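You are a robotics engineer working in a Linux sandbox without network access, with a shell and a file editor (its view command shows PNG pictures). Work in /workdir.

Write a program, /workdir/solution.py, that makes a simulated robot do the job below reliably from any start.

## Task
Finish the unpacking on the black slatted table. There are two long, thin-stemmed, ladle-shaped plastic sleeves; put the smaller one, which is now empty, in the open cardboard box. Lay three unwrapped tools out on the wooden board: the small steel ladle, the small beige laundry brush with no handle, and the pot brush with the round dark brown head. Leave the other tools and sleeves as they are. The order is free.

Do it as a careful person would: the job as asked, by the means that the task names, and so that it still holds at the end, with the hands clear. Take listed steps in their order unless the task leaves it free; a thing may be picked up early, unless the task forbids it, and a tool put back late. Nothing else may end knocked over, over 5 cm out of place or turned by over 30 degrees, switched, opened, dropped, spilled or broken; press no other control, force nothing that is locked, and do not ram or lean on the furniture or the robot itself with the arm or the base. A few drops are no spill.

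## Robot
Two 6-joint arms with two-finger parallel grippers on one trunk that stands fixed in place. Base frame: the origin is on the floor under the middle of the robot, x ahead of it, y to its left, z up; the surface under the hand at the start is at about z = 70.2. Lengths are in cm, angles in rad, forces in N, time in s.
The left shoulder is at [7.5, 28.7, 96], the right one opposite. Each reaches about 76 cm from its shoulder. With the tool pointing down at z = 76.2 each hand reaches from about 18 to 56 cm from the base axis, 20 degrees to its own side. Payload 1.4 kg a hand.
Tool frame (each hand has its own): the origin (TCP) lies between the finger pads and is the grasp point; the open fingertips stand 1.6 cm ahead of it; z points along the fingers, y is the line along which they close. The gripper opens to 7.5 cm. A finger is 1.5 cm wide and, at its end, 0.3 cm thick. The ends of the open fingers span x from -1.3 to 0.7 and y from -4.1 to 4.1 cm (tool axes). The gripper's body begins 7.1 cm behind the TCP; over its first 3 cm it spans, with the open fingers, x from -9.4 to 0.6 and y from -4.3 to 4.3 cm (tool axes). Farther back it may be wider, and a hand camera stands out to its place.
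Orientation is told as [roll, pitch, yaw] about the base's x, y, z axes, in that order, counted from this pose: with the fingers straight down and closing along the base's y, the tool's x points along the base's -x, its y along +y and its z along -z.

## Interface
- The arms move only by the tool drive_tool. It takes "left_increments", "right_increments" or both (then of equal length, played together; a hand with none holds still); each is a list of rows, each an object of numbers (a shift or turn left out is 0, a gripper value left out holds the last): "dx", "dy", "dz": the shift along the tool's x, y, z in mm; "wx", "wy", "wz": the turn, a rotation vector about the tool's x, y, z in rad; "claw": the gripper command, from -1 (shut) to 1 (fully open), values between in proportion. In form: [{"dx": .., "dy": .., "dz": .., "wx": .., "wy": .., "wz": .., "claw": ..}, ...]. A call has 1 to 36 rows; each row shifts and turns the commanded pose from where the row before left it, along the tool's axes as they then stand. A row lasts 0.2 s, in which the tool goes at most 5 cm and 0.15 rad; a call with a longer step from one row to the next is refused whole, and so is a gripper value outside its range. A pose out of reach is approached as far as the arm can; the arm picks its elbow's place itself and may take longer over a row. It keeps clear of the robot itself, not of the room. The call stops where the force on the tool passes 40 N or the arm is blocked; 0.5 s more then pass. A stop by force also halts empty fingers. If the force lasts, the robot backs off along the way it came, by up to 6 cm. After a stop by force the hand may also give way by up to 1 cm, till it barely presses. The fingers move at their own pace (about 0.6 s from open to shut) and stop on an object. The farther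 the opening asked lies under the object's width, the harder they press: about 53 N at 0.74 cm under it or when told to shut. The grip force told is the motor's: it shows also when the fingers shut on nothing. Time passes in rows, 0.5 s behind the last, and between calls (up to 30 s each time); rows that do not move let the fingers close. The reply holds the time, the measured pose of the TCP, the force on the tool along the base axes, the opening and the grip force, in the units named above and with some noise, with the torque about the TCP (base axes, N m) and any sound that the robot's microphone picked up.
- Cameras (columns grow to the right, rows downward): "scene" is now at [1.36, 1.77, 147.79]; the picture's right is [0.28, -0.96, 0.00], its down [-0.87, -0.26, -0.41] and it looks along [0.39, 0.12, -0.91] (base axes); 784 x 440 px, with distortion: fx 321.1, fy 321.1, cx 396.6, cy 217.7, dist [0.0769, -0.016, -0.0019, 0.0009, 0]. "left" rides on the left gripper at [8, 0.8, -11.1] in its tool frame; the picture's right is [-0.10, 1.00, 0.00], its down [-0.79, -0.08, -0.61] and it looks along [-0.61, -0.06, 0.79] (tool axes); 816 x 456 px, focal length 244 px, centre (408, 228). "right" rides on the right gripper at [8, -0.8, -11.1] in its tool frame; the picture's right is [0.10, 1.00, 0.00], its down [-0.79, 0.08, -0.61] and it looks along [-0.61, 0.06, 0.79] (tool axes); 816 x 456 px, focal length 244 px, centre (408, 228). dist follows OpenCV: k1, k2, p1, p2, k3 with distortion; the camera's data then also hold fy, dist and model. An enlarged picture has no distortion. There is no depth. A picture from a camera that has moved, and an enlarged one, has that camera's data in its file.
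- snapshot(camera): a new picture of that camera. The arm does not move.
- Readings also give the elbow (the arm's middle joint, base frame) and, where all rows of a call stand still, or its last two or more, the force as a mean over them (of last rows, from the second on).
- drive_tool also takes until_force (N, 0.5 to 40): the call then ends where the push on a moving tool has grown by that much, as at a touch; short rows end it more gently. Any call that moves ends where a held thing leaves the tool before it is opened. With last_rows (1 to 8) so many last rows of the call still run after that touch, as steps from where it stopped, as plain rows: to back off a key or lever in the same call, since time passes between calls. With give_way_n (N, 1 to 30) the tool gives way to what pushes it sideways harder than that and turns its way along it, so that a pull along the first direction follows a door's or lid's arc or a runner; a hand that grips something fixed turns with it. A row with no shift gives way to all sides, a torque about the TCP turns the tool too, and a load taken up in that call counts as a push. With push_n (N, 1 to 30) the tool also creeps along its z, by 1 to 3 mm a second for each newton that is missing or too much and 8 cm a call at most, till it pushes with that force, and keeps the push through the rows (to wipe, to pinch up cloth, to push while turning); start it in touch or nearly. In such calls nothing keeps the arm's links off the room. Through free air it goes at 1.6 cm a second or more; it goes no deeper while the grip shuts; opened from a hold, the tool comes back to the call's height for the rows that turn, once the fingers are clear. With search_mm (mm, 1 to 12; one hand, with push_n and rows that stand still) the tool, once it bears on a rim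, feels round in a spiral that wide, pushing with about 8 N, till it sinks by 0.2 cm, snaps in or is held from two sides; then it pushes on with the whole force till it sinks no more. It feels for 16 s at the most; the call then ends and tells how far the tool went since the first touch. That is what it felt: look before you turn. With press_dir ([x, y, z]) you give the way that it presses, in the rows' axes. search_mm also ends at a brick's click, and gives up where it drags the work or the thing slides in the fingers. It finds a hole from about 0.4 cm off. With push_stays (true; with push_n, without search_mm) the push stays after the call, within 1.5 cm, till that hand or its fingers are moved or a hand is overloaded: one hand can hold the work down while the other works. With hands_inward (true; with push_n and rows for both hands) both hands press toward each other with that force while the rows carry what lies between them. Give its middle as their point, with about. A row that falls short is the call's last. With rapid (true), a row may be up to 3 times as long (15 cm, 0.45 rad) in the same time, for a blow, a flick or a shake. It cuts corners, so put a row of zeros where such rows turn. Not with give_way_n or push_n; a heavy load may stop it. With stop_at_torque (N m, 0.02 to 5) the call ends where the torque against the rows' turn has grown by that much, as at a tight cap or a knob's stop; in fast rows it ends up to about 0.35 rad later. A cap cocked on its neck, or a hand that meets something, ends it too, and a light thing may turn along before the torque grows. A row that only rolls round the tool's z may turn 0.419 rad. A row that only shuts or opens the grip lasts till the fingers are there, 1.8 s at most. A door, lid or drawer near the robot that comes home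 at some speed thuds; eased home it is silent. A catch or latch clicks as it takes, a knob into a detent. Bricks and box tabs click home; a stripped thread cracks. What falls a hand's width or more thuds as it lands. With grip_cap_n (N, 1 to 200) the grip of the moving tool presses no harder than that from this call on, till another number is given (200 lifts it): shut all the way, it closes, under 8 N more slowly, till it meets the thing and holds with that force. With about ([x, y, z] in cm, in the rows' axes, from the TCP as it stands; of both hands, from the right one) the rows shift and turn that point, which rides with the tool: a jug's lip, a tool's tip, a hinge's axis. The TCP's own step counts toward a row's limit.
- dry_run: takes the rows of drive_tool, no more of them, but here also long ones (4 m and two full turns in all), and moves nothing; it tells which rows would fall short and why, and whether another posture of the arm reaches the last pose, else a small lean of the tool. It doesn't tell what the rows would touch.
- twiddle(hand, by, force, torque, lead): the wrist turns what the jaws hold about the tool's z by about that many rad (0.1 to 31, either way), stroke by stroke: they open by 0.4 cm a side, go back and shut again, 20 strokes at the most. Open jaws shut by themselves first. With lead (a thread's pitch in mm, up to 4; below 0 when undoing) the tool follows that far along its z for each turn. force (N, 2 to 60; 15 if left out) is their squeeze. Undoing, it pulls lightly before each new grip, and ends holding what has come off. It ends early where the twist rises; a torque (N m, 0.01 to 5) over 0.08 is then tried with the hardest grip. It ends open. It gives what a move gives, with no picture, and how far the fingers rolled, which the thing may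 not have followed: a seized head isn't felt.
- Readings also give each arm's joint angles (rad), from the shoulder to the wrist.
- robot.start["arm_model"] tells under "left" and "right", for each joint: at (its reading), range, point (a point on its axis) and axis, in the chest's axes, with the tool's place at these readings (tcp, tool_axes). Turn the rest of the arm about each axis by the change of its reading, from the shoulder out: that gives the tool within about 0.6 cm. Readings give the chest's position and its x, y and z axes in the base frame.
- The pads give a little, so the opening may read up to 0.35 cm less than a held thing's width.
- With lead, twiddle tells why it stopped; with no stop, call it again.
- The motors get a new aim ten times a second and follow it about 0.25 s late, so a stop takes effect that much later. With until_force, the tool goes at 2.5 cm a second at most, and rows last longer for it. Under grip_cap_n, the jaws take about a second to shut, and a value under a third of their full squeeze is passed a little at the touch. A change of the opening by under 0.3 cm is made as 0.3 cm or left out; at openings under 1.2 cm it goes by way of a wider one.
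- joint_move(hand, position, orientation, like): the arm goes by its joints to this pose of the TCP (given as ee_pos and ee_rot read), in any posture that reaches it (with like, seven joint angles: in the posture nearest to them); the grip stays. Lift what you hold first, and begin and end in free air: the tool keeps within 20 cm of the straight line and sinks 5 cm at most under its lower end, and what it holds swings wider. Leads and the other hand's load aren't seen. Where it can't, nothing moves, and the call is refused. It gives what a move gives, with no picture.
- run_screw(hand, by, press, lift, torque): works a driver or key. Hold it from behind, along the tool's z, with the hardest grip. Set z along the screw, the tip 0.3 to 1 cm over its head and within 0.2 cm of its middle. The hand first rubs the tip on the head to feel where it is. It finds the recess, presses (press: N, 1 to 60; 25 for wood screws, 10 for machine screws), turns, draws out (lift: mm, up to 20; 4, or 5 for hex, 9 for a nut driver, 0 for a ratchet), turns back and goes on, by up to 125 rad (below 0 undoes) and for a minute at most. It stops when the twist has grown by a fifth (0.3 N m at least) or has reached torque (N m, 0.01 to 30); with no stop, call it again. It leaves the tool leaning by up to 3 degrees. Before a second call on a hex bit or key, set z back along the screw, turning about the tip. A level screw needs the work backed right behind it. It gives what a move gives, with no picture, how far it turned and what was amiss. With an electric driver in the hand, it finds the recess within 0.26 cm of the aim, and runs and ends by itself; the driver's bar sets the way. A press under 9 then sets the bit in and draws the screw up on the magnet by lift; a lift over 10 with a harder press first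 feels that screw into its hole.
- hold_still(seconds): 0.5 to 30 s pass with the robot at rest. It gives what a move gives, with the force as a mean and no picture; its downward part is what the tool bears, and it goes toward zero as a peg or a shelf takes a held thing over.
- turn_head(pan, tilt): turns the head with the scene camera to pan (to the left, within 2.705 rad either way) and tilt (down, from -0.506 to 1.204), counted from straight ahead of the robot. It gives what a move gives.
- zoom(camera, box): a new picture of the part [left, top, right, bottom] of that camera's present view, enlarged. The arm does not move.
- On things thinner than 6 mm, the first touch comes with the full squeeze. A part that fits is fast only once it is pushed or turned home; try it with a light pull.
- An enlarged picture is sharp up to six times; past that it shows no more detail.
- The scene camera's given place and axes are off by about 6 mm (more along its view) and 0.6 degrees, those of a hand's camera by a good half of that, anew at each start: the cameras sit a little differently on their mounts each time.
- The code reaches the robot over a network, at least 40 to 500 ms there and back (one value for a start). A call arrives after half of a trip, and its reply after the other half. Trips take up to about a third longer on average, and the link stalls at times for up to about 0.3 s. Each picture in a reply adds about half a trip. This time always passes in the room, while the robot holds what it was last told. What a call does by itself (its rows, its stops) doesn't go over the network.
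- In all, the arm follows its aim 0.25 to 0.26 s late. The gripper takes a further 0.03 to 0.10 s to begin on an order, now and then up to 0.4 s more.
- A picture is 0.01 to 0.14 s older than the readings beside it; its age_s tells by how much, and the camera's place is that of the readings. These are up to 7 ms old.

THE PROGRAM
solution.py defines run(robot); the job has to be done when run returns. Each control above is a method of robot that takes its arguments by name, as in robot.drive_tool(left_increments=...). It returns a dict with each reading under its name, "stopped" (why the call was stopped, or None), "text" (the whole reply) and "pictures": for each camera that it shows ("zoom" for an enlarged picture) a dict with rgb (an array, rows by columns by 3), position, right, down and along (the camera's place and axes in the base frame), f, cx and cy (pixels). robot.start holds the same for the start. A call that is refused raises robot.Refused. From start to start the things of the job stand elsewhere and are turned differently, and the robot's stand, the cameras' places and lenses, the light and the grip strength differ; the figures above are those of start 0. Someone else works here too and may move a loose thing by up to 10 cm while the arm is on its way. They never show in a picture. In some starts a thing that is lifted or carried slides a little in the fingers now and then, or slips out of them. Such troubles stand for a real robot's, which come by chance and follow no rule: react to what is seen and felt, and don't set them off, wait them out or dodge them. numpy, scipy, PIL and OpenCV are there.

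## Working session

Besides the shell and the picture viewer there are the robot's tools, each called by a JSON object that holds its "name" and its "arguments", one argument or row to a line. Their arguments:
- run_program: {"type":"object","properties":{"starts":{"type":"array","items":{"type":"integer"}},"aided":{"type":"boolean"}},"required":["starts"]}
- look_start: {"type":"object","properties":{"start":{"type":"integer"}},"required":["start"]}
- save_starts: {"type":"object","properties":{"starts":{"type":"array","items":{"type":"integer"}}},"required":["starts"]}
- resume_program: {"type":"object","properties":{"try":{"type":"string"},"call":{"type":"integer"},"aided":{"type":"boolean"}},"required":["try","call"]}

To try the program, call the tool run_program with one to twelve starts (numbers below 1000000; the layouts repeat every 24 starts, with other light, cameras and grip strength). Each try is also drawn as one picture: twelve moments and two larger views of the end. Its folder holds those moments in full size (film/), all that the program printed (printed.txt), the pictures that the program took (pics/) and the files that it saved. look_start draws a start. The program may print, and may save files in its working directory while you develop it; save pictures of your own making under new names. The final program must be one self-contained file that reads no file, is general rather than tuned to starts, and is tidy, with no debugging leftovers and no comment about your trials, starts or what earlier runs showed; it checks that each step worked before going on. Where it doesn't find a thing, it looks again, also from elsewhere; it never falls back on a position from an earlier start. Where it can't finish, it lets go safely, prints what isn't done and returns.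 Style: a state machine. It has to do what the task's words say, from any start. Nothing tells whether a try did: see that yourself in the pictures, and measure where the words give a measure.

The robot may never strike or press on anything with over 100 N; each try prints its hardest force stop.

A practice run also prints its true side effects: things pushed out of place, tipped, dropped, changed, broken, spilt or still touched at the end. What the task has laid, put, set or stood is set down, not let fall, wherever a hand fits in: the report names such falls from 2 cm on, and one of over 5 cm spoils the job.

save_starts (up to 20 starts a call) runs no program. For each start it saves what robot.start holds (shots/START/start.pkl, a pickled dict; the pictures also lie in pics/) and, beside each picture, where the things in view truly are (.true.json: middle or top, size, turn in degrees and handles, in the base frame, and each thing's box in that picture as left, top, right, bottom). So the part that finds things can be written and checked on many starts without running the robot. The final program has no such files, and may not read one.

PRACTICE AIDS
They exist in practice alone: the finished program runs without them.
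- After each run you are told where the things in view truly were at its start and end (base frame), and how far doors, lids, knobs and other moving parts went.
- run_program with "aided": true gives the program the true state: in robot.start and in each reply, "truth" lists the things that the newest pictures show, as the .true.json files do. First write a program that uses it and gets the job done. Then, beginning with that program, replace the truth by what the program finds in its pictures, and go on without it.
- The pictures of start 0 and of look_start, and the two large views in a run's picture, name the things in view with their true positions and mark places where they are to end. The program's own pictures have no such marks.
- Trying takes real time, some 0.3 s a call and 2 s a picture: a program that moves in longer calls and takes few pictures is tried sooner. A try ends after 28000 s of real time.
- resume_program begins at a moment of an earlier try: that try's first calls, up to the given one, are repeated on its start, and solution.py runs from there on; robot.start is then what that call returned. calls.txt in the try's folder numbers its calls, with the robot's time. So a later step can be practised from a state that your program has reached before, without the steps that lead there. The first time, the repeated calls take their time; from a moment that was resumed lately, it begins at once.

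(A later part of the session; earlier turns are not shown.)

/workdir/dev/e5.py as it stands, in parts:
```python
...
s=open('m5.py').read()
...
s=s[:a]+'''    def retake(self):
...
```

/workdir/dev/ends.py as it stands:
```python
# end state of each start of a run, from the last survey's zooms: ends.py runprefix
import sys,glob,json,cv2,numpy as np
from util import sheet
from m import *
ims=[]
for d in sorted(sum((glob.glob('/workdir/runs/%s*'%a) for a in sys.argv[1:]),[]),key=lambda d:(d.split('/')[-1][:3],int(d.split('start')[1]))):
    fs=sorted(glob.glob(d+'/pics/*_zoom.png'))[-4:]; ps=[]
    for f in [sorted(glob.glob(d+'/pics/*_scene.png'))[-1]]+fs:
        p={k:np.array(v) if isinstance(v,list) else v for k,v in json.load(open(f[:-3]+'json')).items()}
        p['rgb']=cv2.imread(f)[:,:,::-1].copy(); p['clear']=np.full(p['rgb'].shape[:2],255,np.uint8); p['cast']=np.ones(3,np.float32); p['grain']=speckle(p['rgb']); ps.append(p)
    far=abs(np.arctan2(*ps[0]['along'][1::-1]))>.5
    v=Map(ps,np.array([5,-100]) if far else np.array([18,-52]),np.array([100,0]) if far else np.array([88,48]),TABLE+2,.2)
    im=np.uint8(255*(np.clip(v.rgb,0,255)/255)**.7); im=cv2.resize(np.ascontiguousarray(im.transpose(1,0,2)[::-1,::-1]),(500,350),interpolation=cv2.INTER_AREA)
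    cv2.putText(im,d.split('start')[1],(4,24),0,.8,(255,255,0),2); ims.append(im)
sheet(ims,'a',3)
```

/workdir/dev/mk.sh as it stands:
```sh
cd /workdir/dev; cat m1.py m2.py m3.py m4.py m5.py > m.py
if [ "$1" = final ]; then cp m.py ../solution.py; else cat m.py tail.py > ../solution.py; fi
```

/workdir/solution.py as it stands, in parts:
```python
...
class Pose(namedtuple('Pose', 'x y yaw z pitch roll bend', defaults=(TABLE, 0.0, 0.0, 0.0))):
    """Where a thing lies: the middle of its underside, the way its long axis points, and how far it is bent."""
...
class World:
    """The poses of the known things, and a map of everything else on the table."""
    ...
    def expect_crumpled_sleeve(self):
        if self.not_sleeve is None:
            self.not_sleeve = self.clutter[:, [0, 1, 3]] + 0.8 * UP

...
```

View /workdir/pics/a.png

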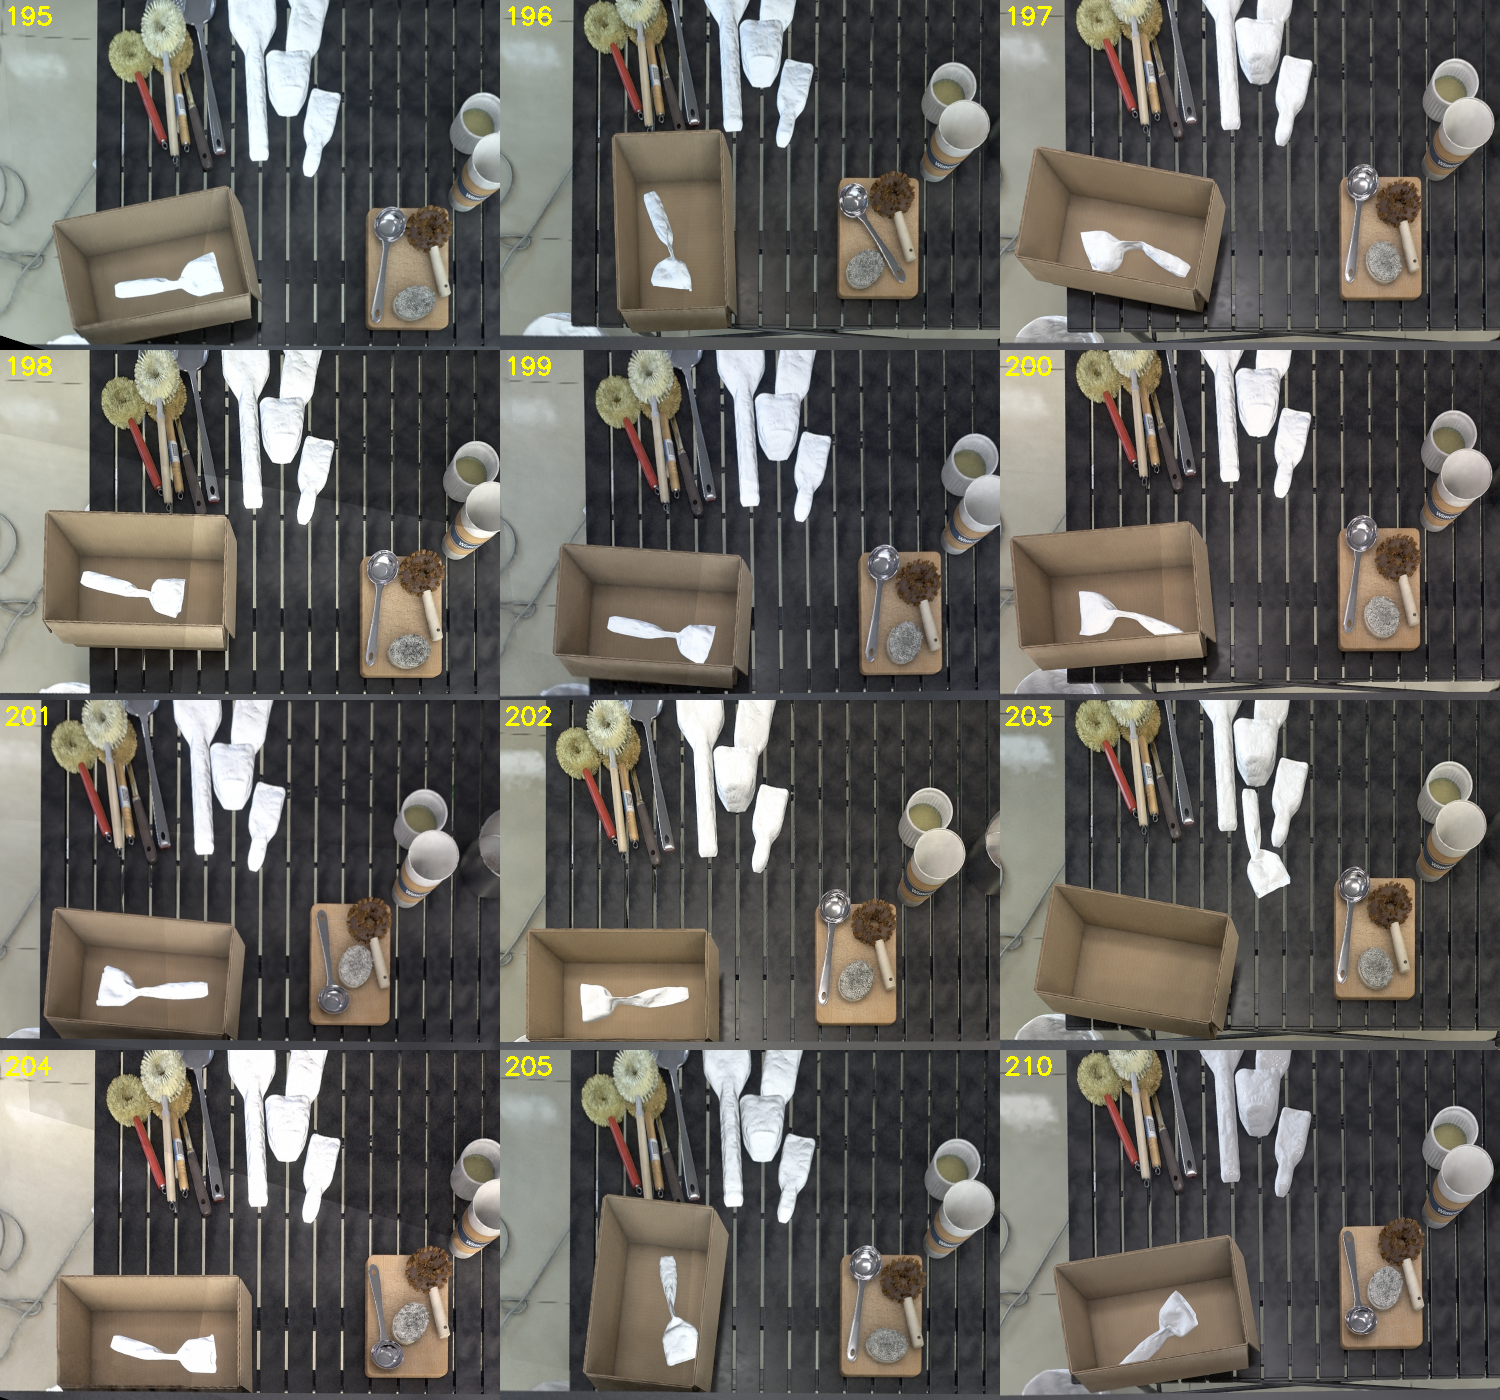

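{"name": "run_program", "arguments": {
  "starts": [203,173,148],
  "aided": true
}}

```text
start 203: the program ran to its end; ended at 326 s after 181 calls; force stops 0; side effects: none; picture: runs/090_start203/film.png
truly, at the start (base frame, cm): sauce ladle sleeve middle [59.9, -3.5, 70.9]; dispatch carton middle [32.2, 18.0, 76.7], turned 80.0 degrees; sauce ladle middle [28.8, -11.6, 70.6], turned -13.0 degrees; wooden board middle [40.0, -28.0, 71.3], turned 0.0 degrees; laundry brush middle [63.9, -19.6, 71.4], turned 174.0 degrees; paper cup middle [55.5, -40.0, 75.8], turned -90.0 degrees
truly, at the end (base frame, cm): sauce ladle sleeve middle [31.9, 21.3, 71.9]; dispatch carton middle [32.2, 18.0, 76.7], turned 80.0 degrees; sauce ladle middle [41.5, -22.2, 73.0], turned -7.0 degrees; wooden board middle [40.0, -28.0, 71.3], turned 0.0 degrees; laundry brush middle [33.2, -27.4, 73.6], turned -158.0 degrees; coir pot brush middle [40.2, -31.4, 74.0], turned 14.0 degrees
Done: the sleeve is in the box, the tools on the board.

start 173: the program ran to its end; ended at 339 s after 181 calls; force stops 0; side effects: none; picture: runs/090_start173/film.png
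truly, at the start (base frame, cm): sauce ladle sleeve middle [59.9, -3.5, 70.9]; dispatch carton middle [38.2, 21.4, 76.7], turned 79.0 degrees; sauce ladle middle [33.1, -9.5, 70.8], turned 19.0 degrees; wooden board middle [40.0, -28.0, 71.3], turned 0.0 degrees; laundry brush middle [67.9, -30.1, 71.4], turned -179.0 degrees; coir pot brush middle [77.7, 27.1, 74.6], turned 16.0 degrees; paper cup middle [55.5, -40.0, 75.8], turned -90.0 degrees
truly, at the end (base frame, cm): sauce ladle sleeve middle [38.3, 21.2, 71.8]; dispatch carton middle [38.2, 21.4, 76.7], turned 79.0 degrees; sauce ladle middle [40.0, -28.0, 73.0], turned 38.0 degrees; wooden board middle [40.0, -28.0, 71.3], turned 0.0 degrees; laundry brush middle [33.1, -25.2, 73.6], turned 143.0 degrees; coir pot brush middle [43.6, -32.1, 74.0], turned 18.0 degrees
Done: the sleeve is in the box, the tools on the board.

start 148: the program ran to its end; ended at 342 s after 177 calls; force stops 0; side effects: none; picture: runs/090_start148/film.png
truly, at the start (base frame, cm): sauce ladle sleeve middle [59.9, -3.5, 70.9]; dispatch carton middle [37.3, 12.5, 76.7], turned -178.0 degrees; sauce ladle middle [29.0, -10.5, 70.6], turned -16.0 degrees; wooden board middle [40.0, -28.0, 71.3], turned 0.0 degrees; laundry brush middle [66.4, -22.5, 71.4], turned -175.0 degrees; coir pot brush middle [77.7, 27.1, 74.6], turned 16.0 degrees
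truly, at the end (base frame, cm): sauce ladle sleeve middle [39.0, 12.8, 71.7]; dispatch carton middle [37.0, 12.4, 76.7], turned -178.0 degrees; sauce ladle middle [39.2, -27.6, 73.0], turned 36.0 degrees; wooden board middle [40.0, -28.0, 71.3], turned 0.0 degrees; laundry brush middle [32.8, -24.9, 73.6], turned 141.0 degrees; coir pot brush middle [42.8, -32.0, 74.0], turned 18.0 degrees
Done: the sleeve is in the box, the tools on the board.
```

```bash
cd /workdir/dev; sh mk.sh; cat >> ../solution.py <<'E'
_i0=World.__init__; _m0=World.map_table
def _init(s): _i0(s); s.not_sleeve=np.zeros((0,3)); s.poses['sleeve']=Pose(59.9,-3.5,0.07)
def _map(s,*a):
    _m0(s,*a)
    if not len(s.not_sleeve): s.not_sleeve=None; s.expect_crumpled_sleeve()
World.__init__=_init; World.map_table=_map
E
```

```text
(no output)
```

{"name": "resume_program", "arguments": {
  "try": "089_start203",
  "call": 122,
  "aided": true
}}

```text
start 203: the program ran to its end; ended at 443 s after 119 calls; force stops 0; side effects: none; picture: runs/091_start203/film.png
truly, at the start (base frame, cm): sauce ladle sleeve middle [59.9, -3.5, 70.9]; dispatch carton middle [32.2, 18.0, 76.7], turned 80.0 degrees; sauce ladle middle [28.8, -11.6, 70.6], turned -13.0 degrees; wooden board middle [40.0, -28.0, 71.3], turned 0.0 degrees; laundry brush middle [63.9, -19.6, 71.4], turned 174.0 degrees; paper cup middle [55.5, -40.0, 75.8], turned -90.0 degrees
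truly, at the end (base frame, cm): sauce ladle sleeve middle [32.0, 21.2, 71.8]; dispatch carton middle [32.2, 18.0, 76.7], turned 80.0 degrees; sauce ladle middle [41.7, -22.2, 73.0], turned -6.0 degrees; wooden board middle [40.0, -28.0, 71.3], turned 0.0 degrees; laundry brush middle [33.2, -27.4, 73.6], turned -159.0 degrees; coir pot brush middle [40.1, -31.1, 74.0], turned 14.0 degrees
Done: the sleeve is in the box, the tools on the board.
```

```bash
cd /workdir/dev; grep -E "sleeve|pinch|boxed" ../runs/091_start203/log.txt | cut -c1-170; sh mk.sh final; cp ../solution.py final92.py; cd ..; python -c "import solution; print('ok')"; grep -cE "truth|_log|pickle" solution.py; tail -4 solution.py
```

```text
 19 248.8   find#8 head sleeve [0.67] [60.8 -2.8 7.0 70.2] err [0.1 2.2 -5.7]
 19 248.8   plan sleeve  right merit 0.47 place -0.8 head 0 lean 35 -> [32.3 20.5 64.8 70.8] cpu 0.2
 23 281.4   find#12 hand sleeve [0.68] [59.9 -3.0 5.0 70.2] err [-0.7 1.9 -7.7]
 27 285.9   find#13 hand sleeve [0.68] [60.1 -2.9 5.0 70.2] err [-0.5 2.0 -7.7]
 37 296.8     shut pinch 0.18 3.0
 53 329.0   boxed True
 60 338.3   find#19 head sleeve [] [32.0 18.8 79.1 70.8] err [-0.9 -2.6 1.0]
 92 398.8   find#29 head sleeve [] [32.0 19.0 79.1 70.8] err [-0.9 -2.4 1.0]
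119 441.9   find#41 head sleeve [] [32.0 18.8 79.1 70.8] err [-0.9 -2.6 1.0]
119 441.9 PRINT Done: the sleeve is in the box, the tools on the board.
ok
0


def run(robot):
    Job(robot).run()
```

{"name": "run_program", "arguments": {
  "starts": [206,207,209,211,212,213,214,215,216,218,227,289]
}}

```text
start 206: the program ran to its end; ended at 398 s after 226 calls; force stops 0; side effects: none; picture: runs/092_start206/film.png
truly, at the start (base frame, cm): sauce ladle sleeve middle [54.9, 1.5, 70.9]; dispatch carton middle [33.1, 18.9, 76.7], turned -2.0 degrees; sauce ladle middle [28.1, -4.6, 70.8], turned 149.0 degrees; wooden board middle [35.0, -23.0, 71.3], turned 0.0 degrees; laundry brush middle [62.5, -21.0, 71.4], turned -68.0 degrees; coir pot brush middle [72.7, 32.1, 74.6], turned 16.0 degrees; paper cup middle [50.5, -35.0, 75.8], turned -90.0 degrees; oil dish middle [63.5, -36.5, 72.5], turned -90.0 degrees; burnt milk pan middle [57.0, -60.0, 75.1], turned -80.0 degrees
truly, at the end (base frame, cm): sauce ladle sleeve middle [34.1, 20.0, 71.8]; dispatch carton middle [33.1, 18.9, 76.7], turned -2.0 degrees; sauce ladle middle [33.9, -17.9, 73.0], turned -174.0 degrees; wooden board middle [35.0, -23.0, 71.3], turned 0.0 degrees; laundry brush middle [33.1, -23.0, 73.6], turned -8.0 degrees; coir pot brush middle [38.1, -27.5, 74.0], turned 14.0 degrees
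Interrupted in carry: stopped in row 12 (right hand): the held thing left the tool; the commanded pose is now the measured one
Done: the sleeve is in the box, the tools on the board.

start 207: the program ran to its end; ended at 394 s after 180 calls; force stops 0; side effects: none; picture: runs/092_start207/film.png
truly, at the start (base frame, cm): sauce ladle sleeve middle [54.9, -8.5, 70.9]; dispatch carton middle [29.7, 11.8, 76.7], turned -90.0 degrees; sauce ladle middle [23.5, -14.1, 70.6], turned -26.0 degrees; wooden board middle [35.0, -33.0, 71.3], turned 0.0 degrees; laundry brush middle [64.0, -34.0, 71.4], turned 79.0 degrees; coir pot brush middle [72.7, 22.1, 74.6], turned 16.0 degrees; paper cup middle [50.5, -45.0, 75.8], turned -90.0 degrees
truly, at the end (base frame, cm): sauce ladle sleeve middle [31.1, 12.1, 71.8]; dispatch carton middle [29.7, 11.8, 76.7], turned -90.0 degrees; sauce ladle middle [36.9, -27.4, 73.0], turned -5.0 degrees; wooden board middle [35.0, -33.0, 71.3], turned 0.0 degrees; laundry brush middle [27.8, -34.8, 73.6], turned 137.0 degrees; coir pot brush middle [37.9, -33.2, 74.0], turned -29.0 degrees; paper cup middle [50.5, -45.0, 75.8], turned -90.0 degrees
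Done: the sleeve is in the box, the tools on the board.

start 209: the program ran to its end; ended at 360 s after 188 calls; force stops 0; side effects: none; picture: runs/092_start209/film.png
truly, at the start (base frame, cm): sauce ladle sleeve middle [54.9, -8.5, 70.9]; dispatch carton middle [29.7, 11.8, 76.7], turned -90.0 degrees; sauce ladle middle [31.1, -17.0, 70.8], turned -21.0 degrees; wooden board middle [35.0, -33.0, 71.3], turned 0.0 degrees; laundry brush middle [59.4, -27.6, 71.4], turned -21.0 degrees; coir pot brush middle [72.7, 22.1, 74.6], turned 16.0 degrees; paper cup middle [50.5, -45.0, 75.8], turned -90.0 degrees
truly, at the end (base frame, cm): sauce ladle sleeve middle [30.6, 11.9, 71.8]; dispatch carton middle [29.7, 11.8, 76.7], turned -90.0 degrees; sauce ladle middle [37.8, -27.7, 73.0], turned -8.0 degrees; wooden board middle [35.0, -33.0, 71.3], turned 0.0 degrees; laundry brush middle [27.2, -32.6, 73.6], turned -76.0 degrees; coir pot brush middle [36.0, -36.2, 74.0], turned 13.0 degrees; paper cup middle [50.5, -45.0, 75.8], turned -90.0 degrees
Done: the sleeve is in the box, the tools on the board.

start 211: the program ran to its end; ended at 327 s after 163 calls; force stops 0; side effects: none; picture: runs/092_start211/film.png
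truly, at the start (base frame, cm): sauce ladle sleeve middle [54.9, -8.5, 70.9]; dispatch carton middle [32.7, 16.6, 76.7], turned 84.0 degrees; sauce ladle middle [23.8, -13.6, 70.6], turned 12.0 degrees; wooden board middle [35.0, -33.0, 71.3], turned 0.0 degrees; laundry brush middle [55.0, -30.1, 71.4], turned -123.0 degrees; coir pot brush middle [72.7, 22.1, 74.6], turned 16.0 degrees; paper cup middle [50.5, -45.0, 75.8], turned -90.0 degrees
truly, at the end (base frame, cm): sauce ladle sleeve middle [33.1, 17.0, 71.7]; dispatch carton middle [32.7, 16.6, 76.7], turned 84.0 degrees; sauce ladle middle [35.5, -28.2, 73.0], turned -7.0 degrees; wooden board middle [35.0, -33.0, 71.3], turned 0.0 degrees; laundry brush middle [28.1, -33.2, 73.6], turned 166.0 degrees; coir pot brush middle [34.7, -37.8, 74.0], turned 12.0 degrees; paper cup middle [50.5, -45.0, 75.8], turned -90.0 degrees
Interrupted in try_lift: stopped in row 1 (right hand): the held thing left the tool; the commanded pose is now the measured one
Done: the sleeve is in the box, the tools on the board.

start 212: the program ran to its end; ended at 323 s after 169 calls; force stops 0; side effects: none; picture: runs/092_start212/film.png
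truly, at the start (base frame, cm): sauce ladle sleeve middle [59.9, -3.5, 70.9]; dispatch carton middle [36.5, 15.9, 76.7], turned 165.0 degrees; sauce ladle middle [29.3, -7.7, 70.6], turned -8.0 degrees; wooden board middle [40.0, -28.0, 71.3], turned 0.0 degrees; laundry brush middle [66.8, -22.6, 71.4], turned -41.0 degrees; coir pot brush middle [77.7, 27.1, 74.6], turned 16.0 degrees
truly, at the end (base frame, cm): sauce ladle sleeve middle [39.2, 15.2, 71.8]; dispatch carton middle [36.5, 15.9, 76.7], turned 165.0 degrees; sauce ladle middle [42.0, -22.4, 73.0], turned -7.0 degrees; wooden board middle [40.0, -28.0, 71.3], turned 0.0 degrees; laundry brush middle [37.9, -27.5, 73.6], turned -26.0 degrees; coir pot brush middle [43.1, -32.1, 74.0], turned 14.0 degrees
Done: the sleeve is in the box, the tools on the board.

start 213: the program ran to its end; ended at 359 s after 205 calls; force stops 0; side effects: none; picture: runs/092_start213/film.png
truly, at the start (base frame, cm): sauce ladle sleeve middle [54.9, -8.5, 70.9]; dispatch carton middle [35.3, 15.5, 76.7], turned 168.0 degrees; sauce ladle middle [23.8, -15.8, 70.6], turned -20.0 degrees; wooden board middle [35.0, -33.0, 71.3], turned 0.0 degrees; laundry brush middle [64.6, -30.3, 71.4], turned -68.0 degrees; coir pot brush middle [72.7, 22.1, 74.6], turned 16.0 degrees; paper cup middle [50.5, -45.0, 75.8], turned -90.0 degrees
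truly, at the end (base frame, cm): sauce ladle sleeve middle [39.0, 14.6, 71.7]; dispatch carton middle [34.9, 15.5, 76.7], turned 170.0 degrees; sauce ladle middle [35.3, -27.9, 73.0], turned -6.0 degrees; wooden board middle [35.0, -33.0, 71.3], turned 0.0 degrees; laundry brush middle [27.6, -33.2, 73.6], turned 162.0 degrees; coir pot brush middle [35.3, -37.3, 74.0], turned 14.0 degrees; paper cup middle [50.5, -45.0, 75.8], turned -90.0 degrees
Done: the sleeve is in the box, the tools on the board.

start 214: the program ran to its end; ended at 377 s after 171 calls; force stops 0; side effects: none; picture: runs/092_start214/film.png
truly, at the start (base frame, cm): sauce ladle sleeve middle [59.9, -3.5, 70.9]; dispatch carton middle [34.1, 16.1, 76.7], turned 92.0 degrees; sauce ladle middle [34.0, -12.3, 70.8], turned -21.0 degrees; wooden board middle [40.0, -28.0, 71.3], turned 0.0 degrees; laundry brush middle [68.5, -31.9, 71.4], turned -178.0 degrees; coir pot brush middle [77.7, 27.1, 74.6], turned 16.0 degrees; paper cup middle [55.5, -40.0, 75.8], turned -90.0 degrees
truly, at the end (base frame, cm): sauce ladle sleeve middle [34.8, 17.8, 71.7]; dispatch carton middle [34.1, 16.1, 76.7], turned 92.0 degrees; sauce ladle middle [42.8, -32.8, 73.0], turned 6.0 degrees; wooden board middle [40.0, -28.0, 71.3], turned 0.0 degrees; laundry brush middle [33.3, -28.3, 73.6], turned 161.0 degrees; coir pot brush middle [41.2, -22.9, 74.0], turned -19.0 degrees
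Done: the sleeve is in the box, the tools on the board.

start 215: the program ran to its end; ended at 310 s after 166 calls; force stops 0; side effects: none; picture: runs/092_start215/film.png
truly, at the start (base frame, cm): sauce ladle sleeve middle [54.9, 1.5, 70.9]; dispatch carton middle [35.3, 19.8, 76.7], turned 3.0 degrees; sauce ladle middle [28.5, -7.7, 70.8], turned -179.0 degrees; wooden board middle [35.0, -23.0, 71.3], turned 0.0 degrees; laundry brush middle [69.4, -15.3, 71.4], turned 109.0 degrees; coir pot brush middle [72.7, 32.1, 74.6], turned 16.0 degrees; paper cup middle [50.5, -35.0, 75.8], turned -90.0 degrees
truly, at the end (base frame, cm): sauce ladle sleeve middle [34.9, 21.1, 72.1]; dispatch carton middle [35.3, 19.8, 76.7], turned 3.0 degrees; sauce ladle middle [34.7, -27.7, 73.0], turned 174.0 degrees; wooden board middle [35.0, -23.0, 71.3], turned 0.0 degrees; laundry brush middle [33.3, -23.1, 73.6], turned 167.0 degrees; coir pot brush middle [37.5, -18.7, 74.0], turned -15.0 degrees
Done: the sleeve is in the box, the tools on the board.

start 216: the program ran to its end; ended at 342 s after 177 calls; force stops 0; side effects: none; picture: runs/092_start216/film.png
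truly, at the start (base frame, cm): sauce ladle sleeve middle [59.9, -3.5, 70.9]; dispatch carton middle [34.7, 16.8, 76.7], turned -90.0 degrees; sauce ladle middle [28.4, -12.7, 70.6], turned -1.0 degrees; wooden board middle [40.0, -28.0, 71.3], turned 0.0 degrees; laundry brush middle [61.0, -27.5, 71.4], turned -155.0 degrees; coir pot brush middle [77.7, 27.1, 74.6], turned 16.0 degrees; paper cup middle [55.5, -40.0, 75.8], turned -90.0 degrees
truly, at the end (base frame, cm): sauce ladle sleeve middle [35.4, 15.1, 71.8]; dispatch carton middle [34.7, 16.8, 76.7], turned -90.0 degrees; sauce ladle middle [42.5, -22.1, 73.0], turned -8.0 degrees; wooden board middle [40.0, -28.0, 71.3], turned 0.0 degrees; laundry brush middle [33.2, -27.3, 73.6], turned 161.0 degrees; coir pot brush middle [40.8, -31.0, 74.0], turned 13.0 degrees
Done: the sleeve is in the box, the tools on the board.

start 218: the program ran to its end; ended at 359 s after 200 calls; force stops 0; side effects: none; picture: runs/092_start218/film.png
truly, at the start (base frame, cm): sauce ladle sleeve middle [54.9, -3.5, 70.9]; dispatch carton middle [29.7, 16.8, 76.7], turned -90.0 degrees; sauce ladle middle [29.5, -14.2, 70.8], turned 180.0 degrees; wooden board middle [35.0, -28.0, 71.3], turned 0.0 degrees; laundry brush middle [57.7, -28.2, 71.4], turned -120.0 degrees; coir pot brush middle [72.7, 27.1, 74.6], turned 16.0 degrees; paper cup middle [50.5, -40.0, 75.8], turned -90.0 degrees
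truly, at the end (base frame, cm): sauce ladle sleeve middle [31.2, 17.9, 71.9]; dispatch carton middle [29.4, 16.6, 76.7], turned -90.0 degrees; sauce ladle middle [34.3, -32.7, 73.0], turned 173.0 degrees; wooden board middle [35.0, -28.0, 71.3], turned 0.0 degrees; laundry brush middle [32.7, -27.3, 73.6], turned 155.0 degrees; coir pot brush middle [38.9, -22.7, 74.0], turned -22.0 degrees
Done: the sleeve is in the box, the tools on the board.

start 227: the program ran to its end; ended at 451 s after 205 calls; force stops 0; side effects: none; picture: runs/092_start227/film.png
truly, at the start (base frame, cm): sauce ladle sleeve middle [59.9, -3.5, 70.9]; dispatch carton middle [32.2, 18.0, 76.7], turned 80.0 degrees; sauce ladle middle [28.8, -11.6, 70.6], turned -13.0 degrees; wooden board middle [40.0, -28.0, 71.3], turned 0.0 degrees; laundry brush middle [63.9, -19.6, 71.4], turned 174.0 degrees; coir pot brush middle [77.7, 27.1, 74.6], turned 16.0 degrees; paper cup middle [55.5, -40.0, 75.8], turned -90.0 degrees
truly, at the end (base frame, cm): sauce ladle sleeve middle [31.5, 21.3, 71.7]; dispatch carton middle [32.2, 18.0, 76.7], turned 80.0 degrees; sauce ladle middle [39.4, -27.3, 73.0], turned 35.0 degrees; wooden board middle [40.0, -28.0, 71.3], turned 0.0 degrees; laundry brush middle [33.1, -24.4, 73.6], turned 144.0 degrees; coir pot brush middle [42.5, -32.2, 74.0], turned 16.0 degrees
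Interrupted in carry: the sleeve is no longer in the hand
Interrupted in grasp: the fingers closed to 0.0 cm on the pot brush
Done: the sleeve is in the box, the tools on the board.

start 289: the program ran to its end; ended at 600 s after 258 calls; force stops 0; side effects: none; picture: runs/092_start289/film.png
truly, at the start (base frame, cm): sauce ladle sleeve middle [45.0, -40.1, 70.9]; dispatch carton middle [48.7, -76.2, 76.7], turned -128.0 degrees; sauce ladle middle [71.6, -58.3, 70.5], turned 134.0 degrees; wooden board middle [76.4, -36.8, 71.3], turned 135.0 degrees; laundry brush middle [47.9, -20.4, 71.4], turned -36.0 degrees; coir pot brush middle [10.8, -49.1, 74.6], turned 151.0 degrees; nylon pot brush middle [17.9, -46.0, 73.9], turned 139.0 degrees; laundry brush sleeve middle [33.0, -27.5, 71.8]; skimmer middle [16.7, -41.0, 71.3], turned 150.0 degrees; ladle sleeve middle [26.4, -30.2, 71.1]; sisal pot brush middle [18.2, -44.2, 71.9], turned 144.0 degrees; wok turner middle [17.7, -36.0, 71.1], turned 145.0 degrees; laundry brush middle [32.6, -27.2, 71.4], turned 137.0 degrees; red-handled pot brush middle [13.7, -49.2, 71.6], turned 156.0 degrees; flat brush middle [43.8, -29.6, 71.5], turned 124.0 degrees; flat brush sleeve middle [44.0, -29.9, 71.0]
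truly, at the end (base frame, cm): sauce ladle sleeve middle [51.3, -76.0, 71.7]; dispatch carton middle [48.5, -76.0, 76.7], turned -128.0 degrees; sauce ladle middle [75.2, -35.0, 73.0], turned 170.0 degrees; wooden board middle [76.4, -36.8, 71.3], turned 135.0 degrees; laundry brush middle [74.7, -29.3, 73.6], turned -7.0 degrees; coir pot brush middle [76.6, -40.6, 74.0], turned -17.0 degrees; red-handled pot brush middle [13.7, -49.1, 71.6], turned 157.0 degrees; nylon pot brush middle [17.9, -46.0, 73.9], turned 139.0 degrees; sisal pot brush middle [18.2, -44.2, 71.9], turned 144.0 degrees; skimmer middle [16.7, -41.0, 71.3], turned 150.0 degrees; wok turner middle [17.7, -36.0, 71.1], turned 145.0 degrees
Interrupted in grasp: the fingers closed to 0.0 cm on the laundry brush
Interrupted in grasp: the fingers closed to 0.0 cm on the laundry brush
Interrupted in align: the hand does not see the pot brush
Done: the sleeve is in the box, the tools on the board.
```

```bash
cd /workdir/dev; python ends.py 092; cmp ../solution.py final92.py && echo same; grep -n "hold_still" ../runs/092_start*/calls.txt; grep -nEi "start [0-9]|trial|earlier run|debug|truth" ../solution.py; python -m pyflakes ../solution.py 2>&1 | head
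```

```text
same
../runs/092_start206/calls.txt:74:74 137.6 s hold_still
../runs/092_start211/calls.txt:88:88 173.4 s hold_still
../runs/092_start227/calls.txt:103:103 236.0 s hold_still
python3.13: No module named pyflakes
```

View /workdir/pics/a.png

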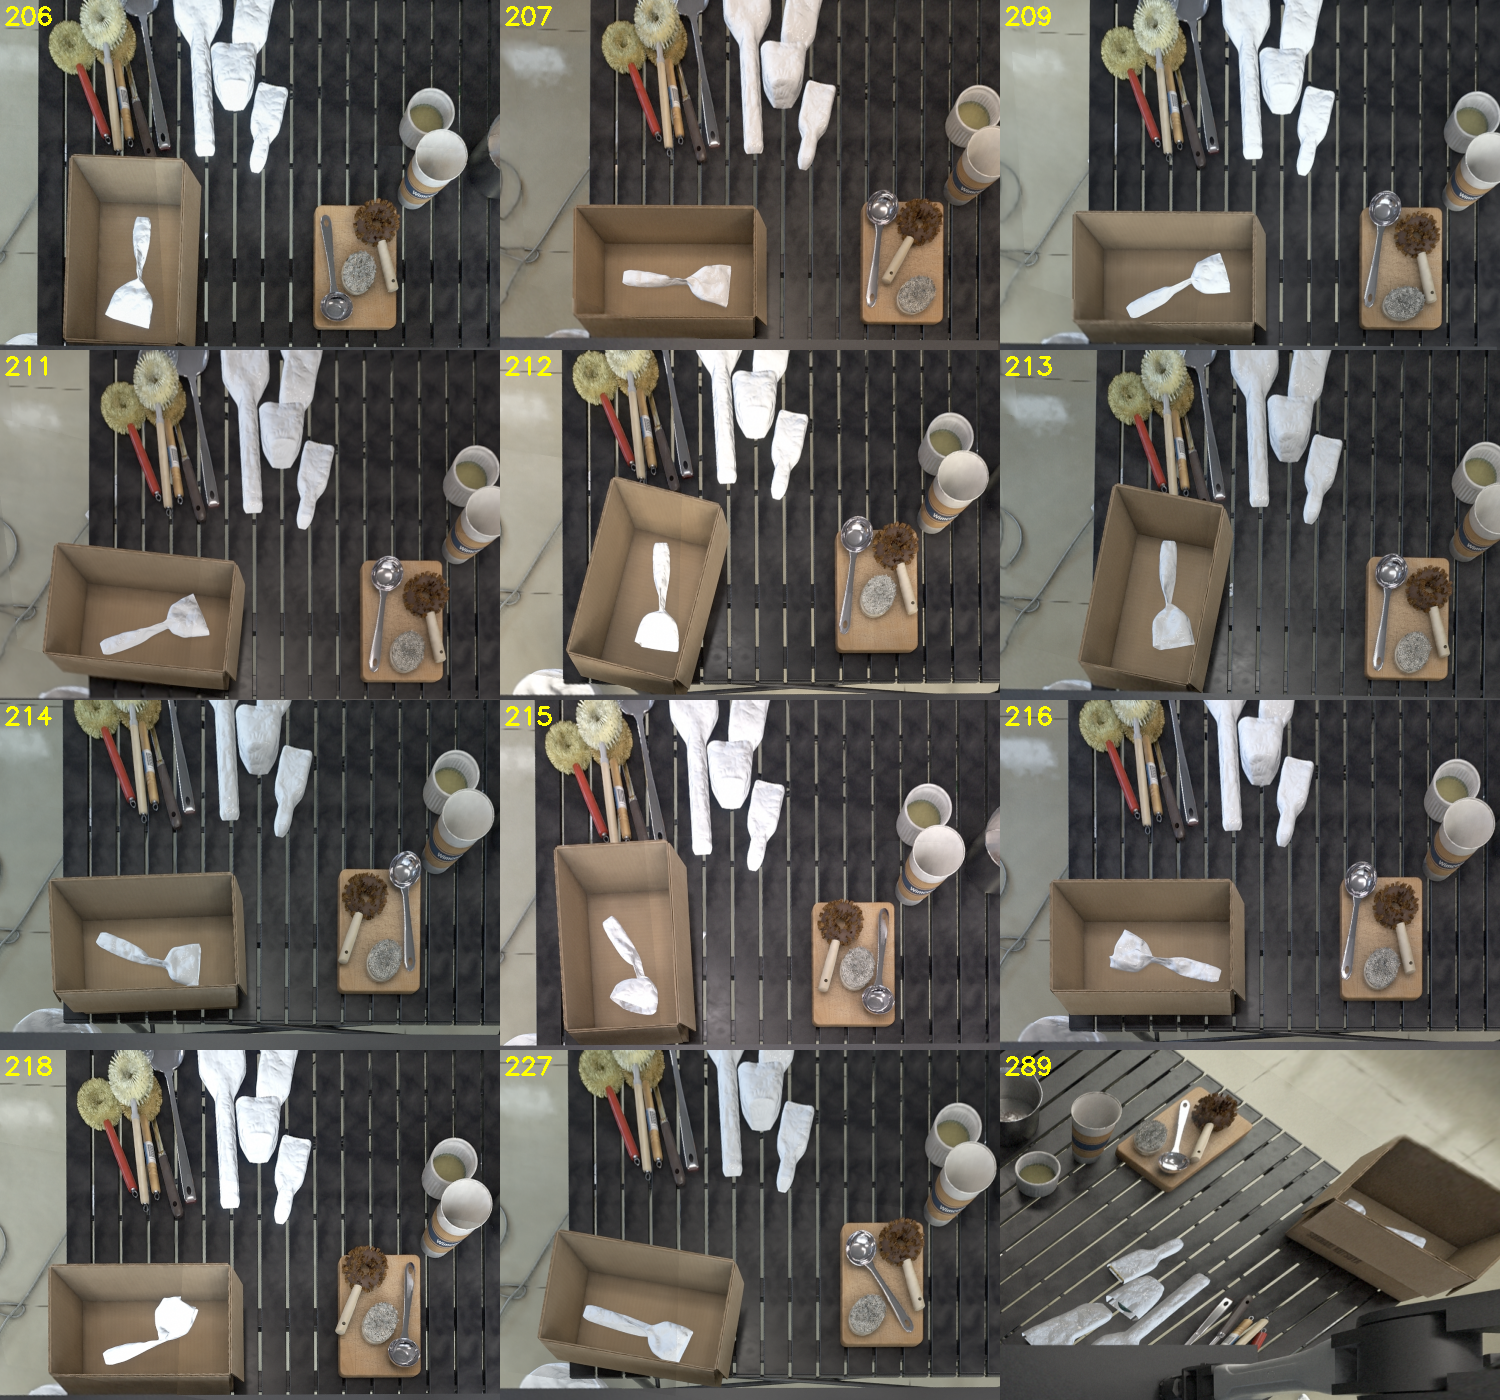

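View /workdir/runs/092_start289/film.png

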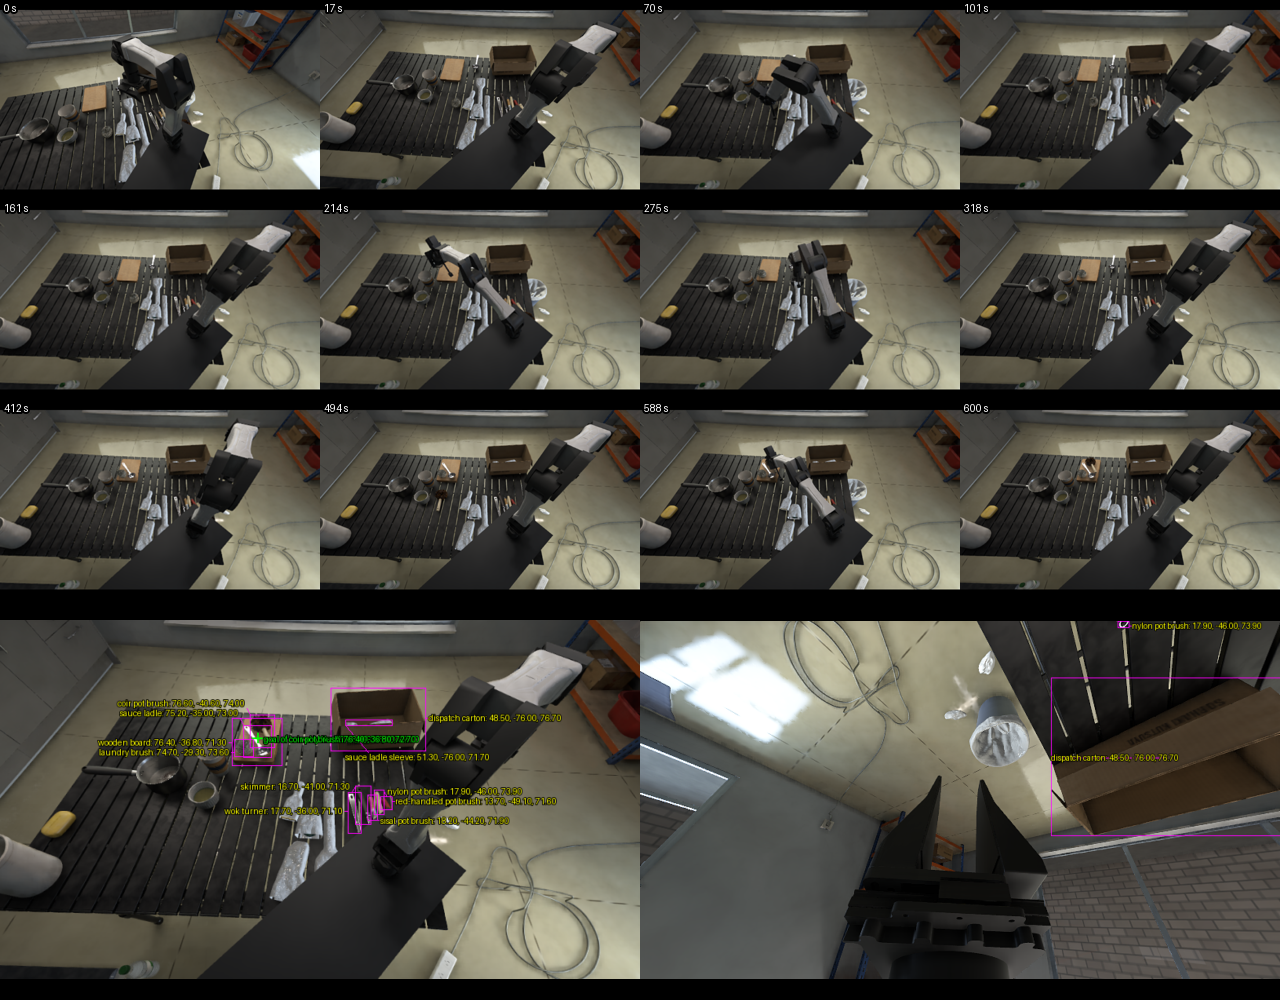

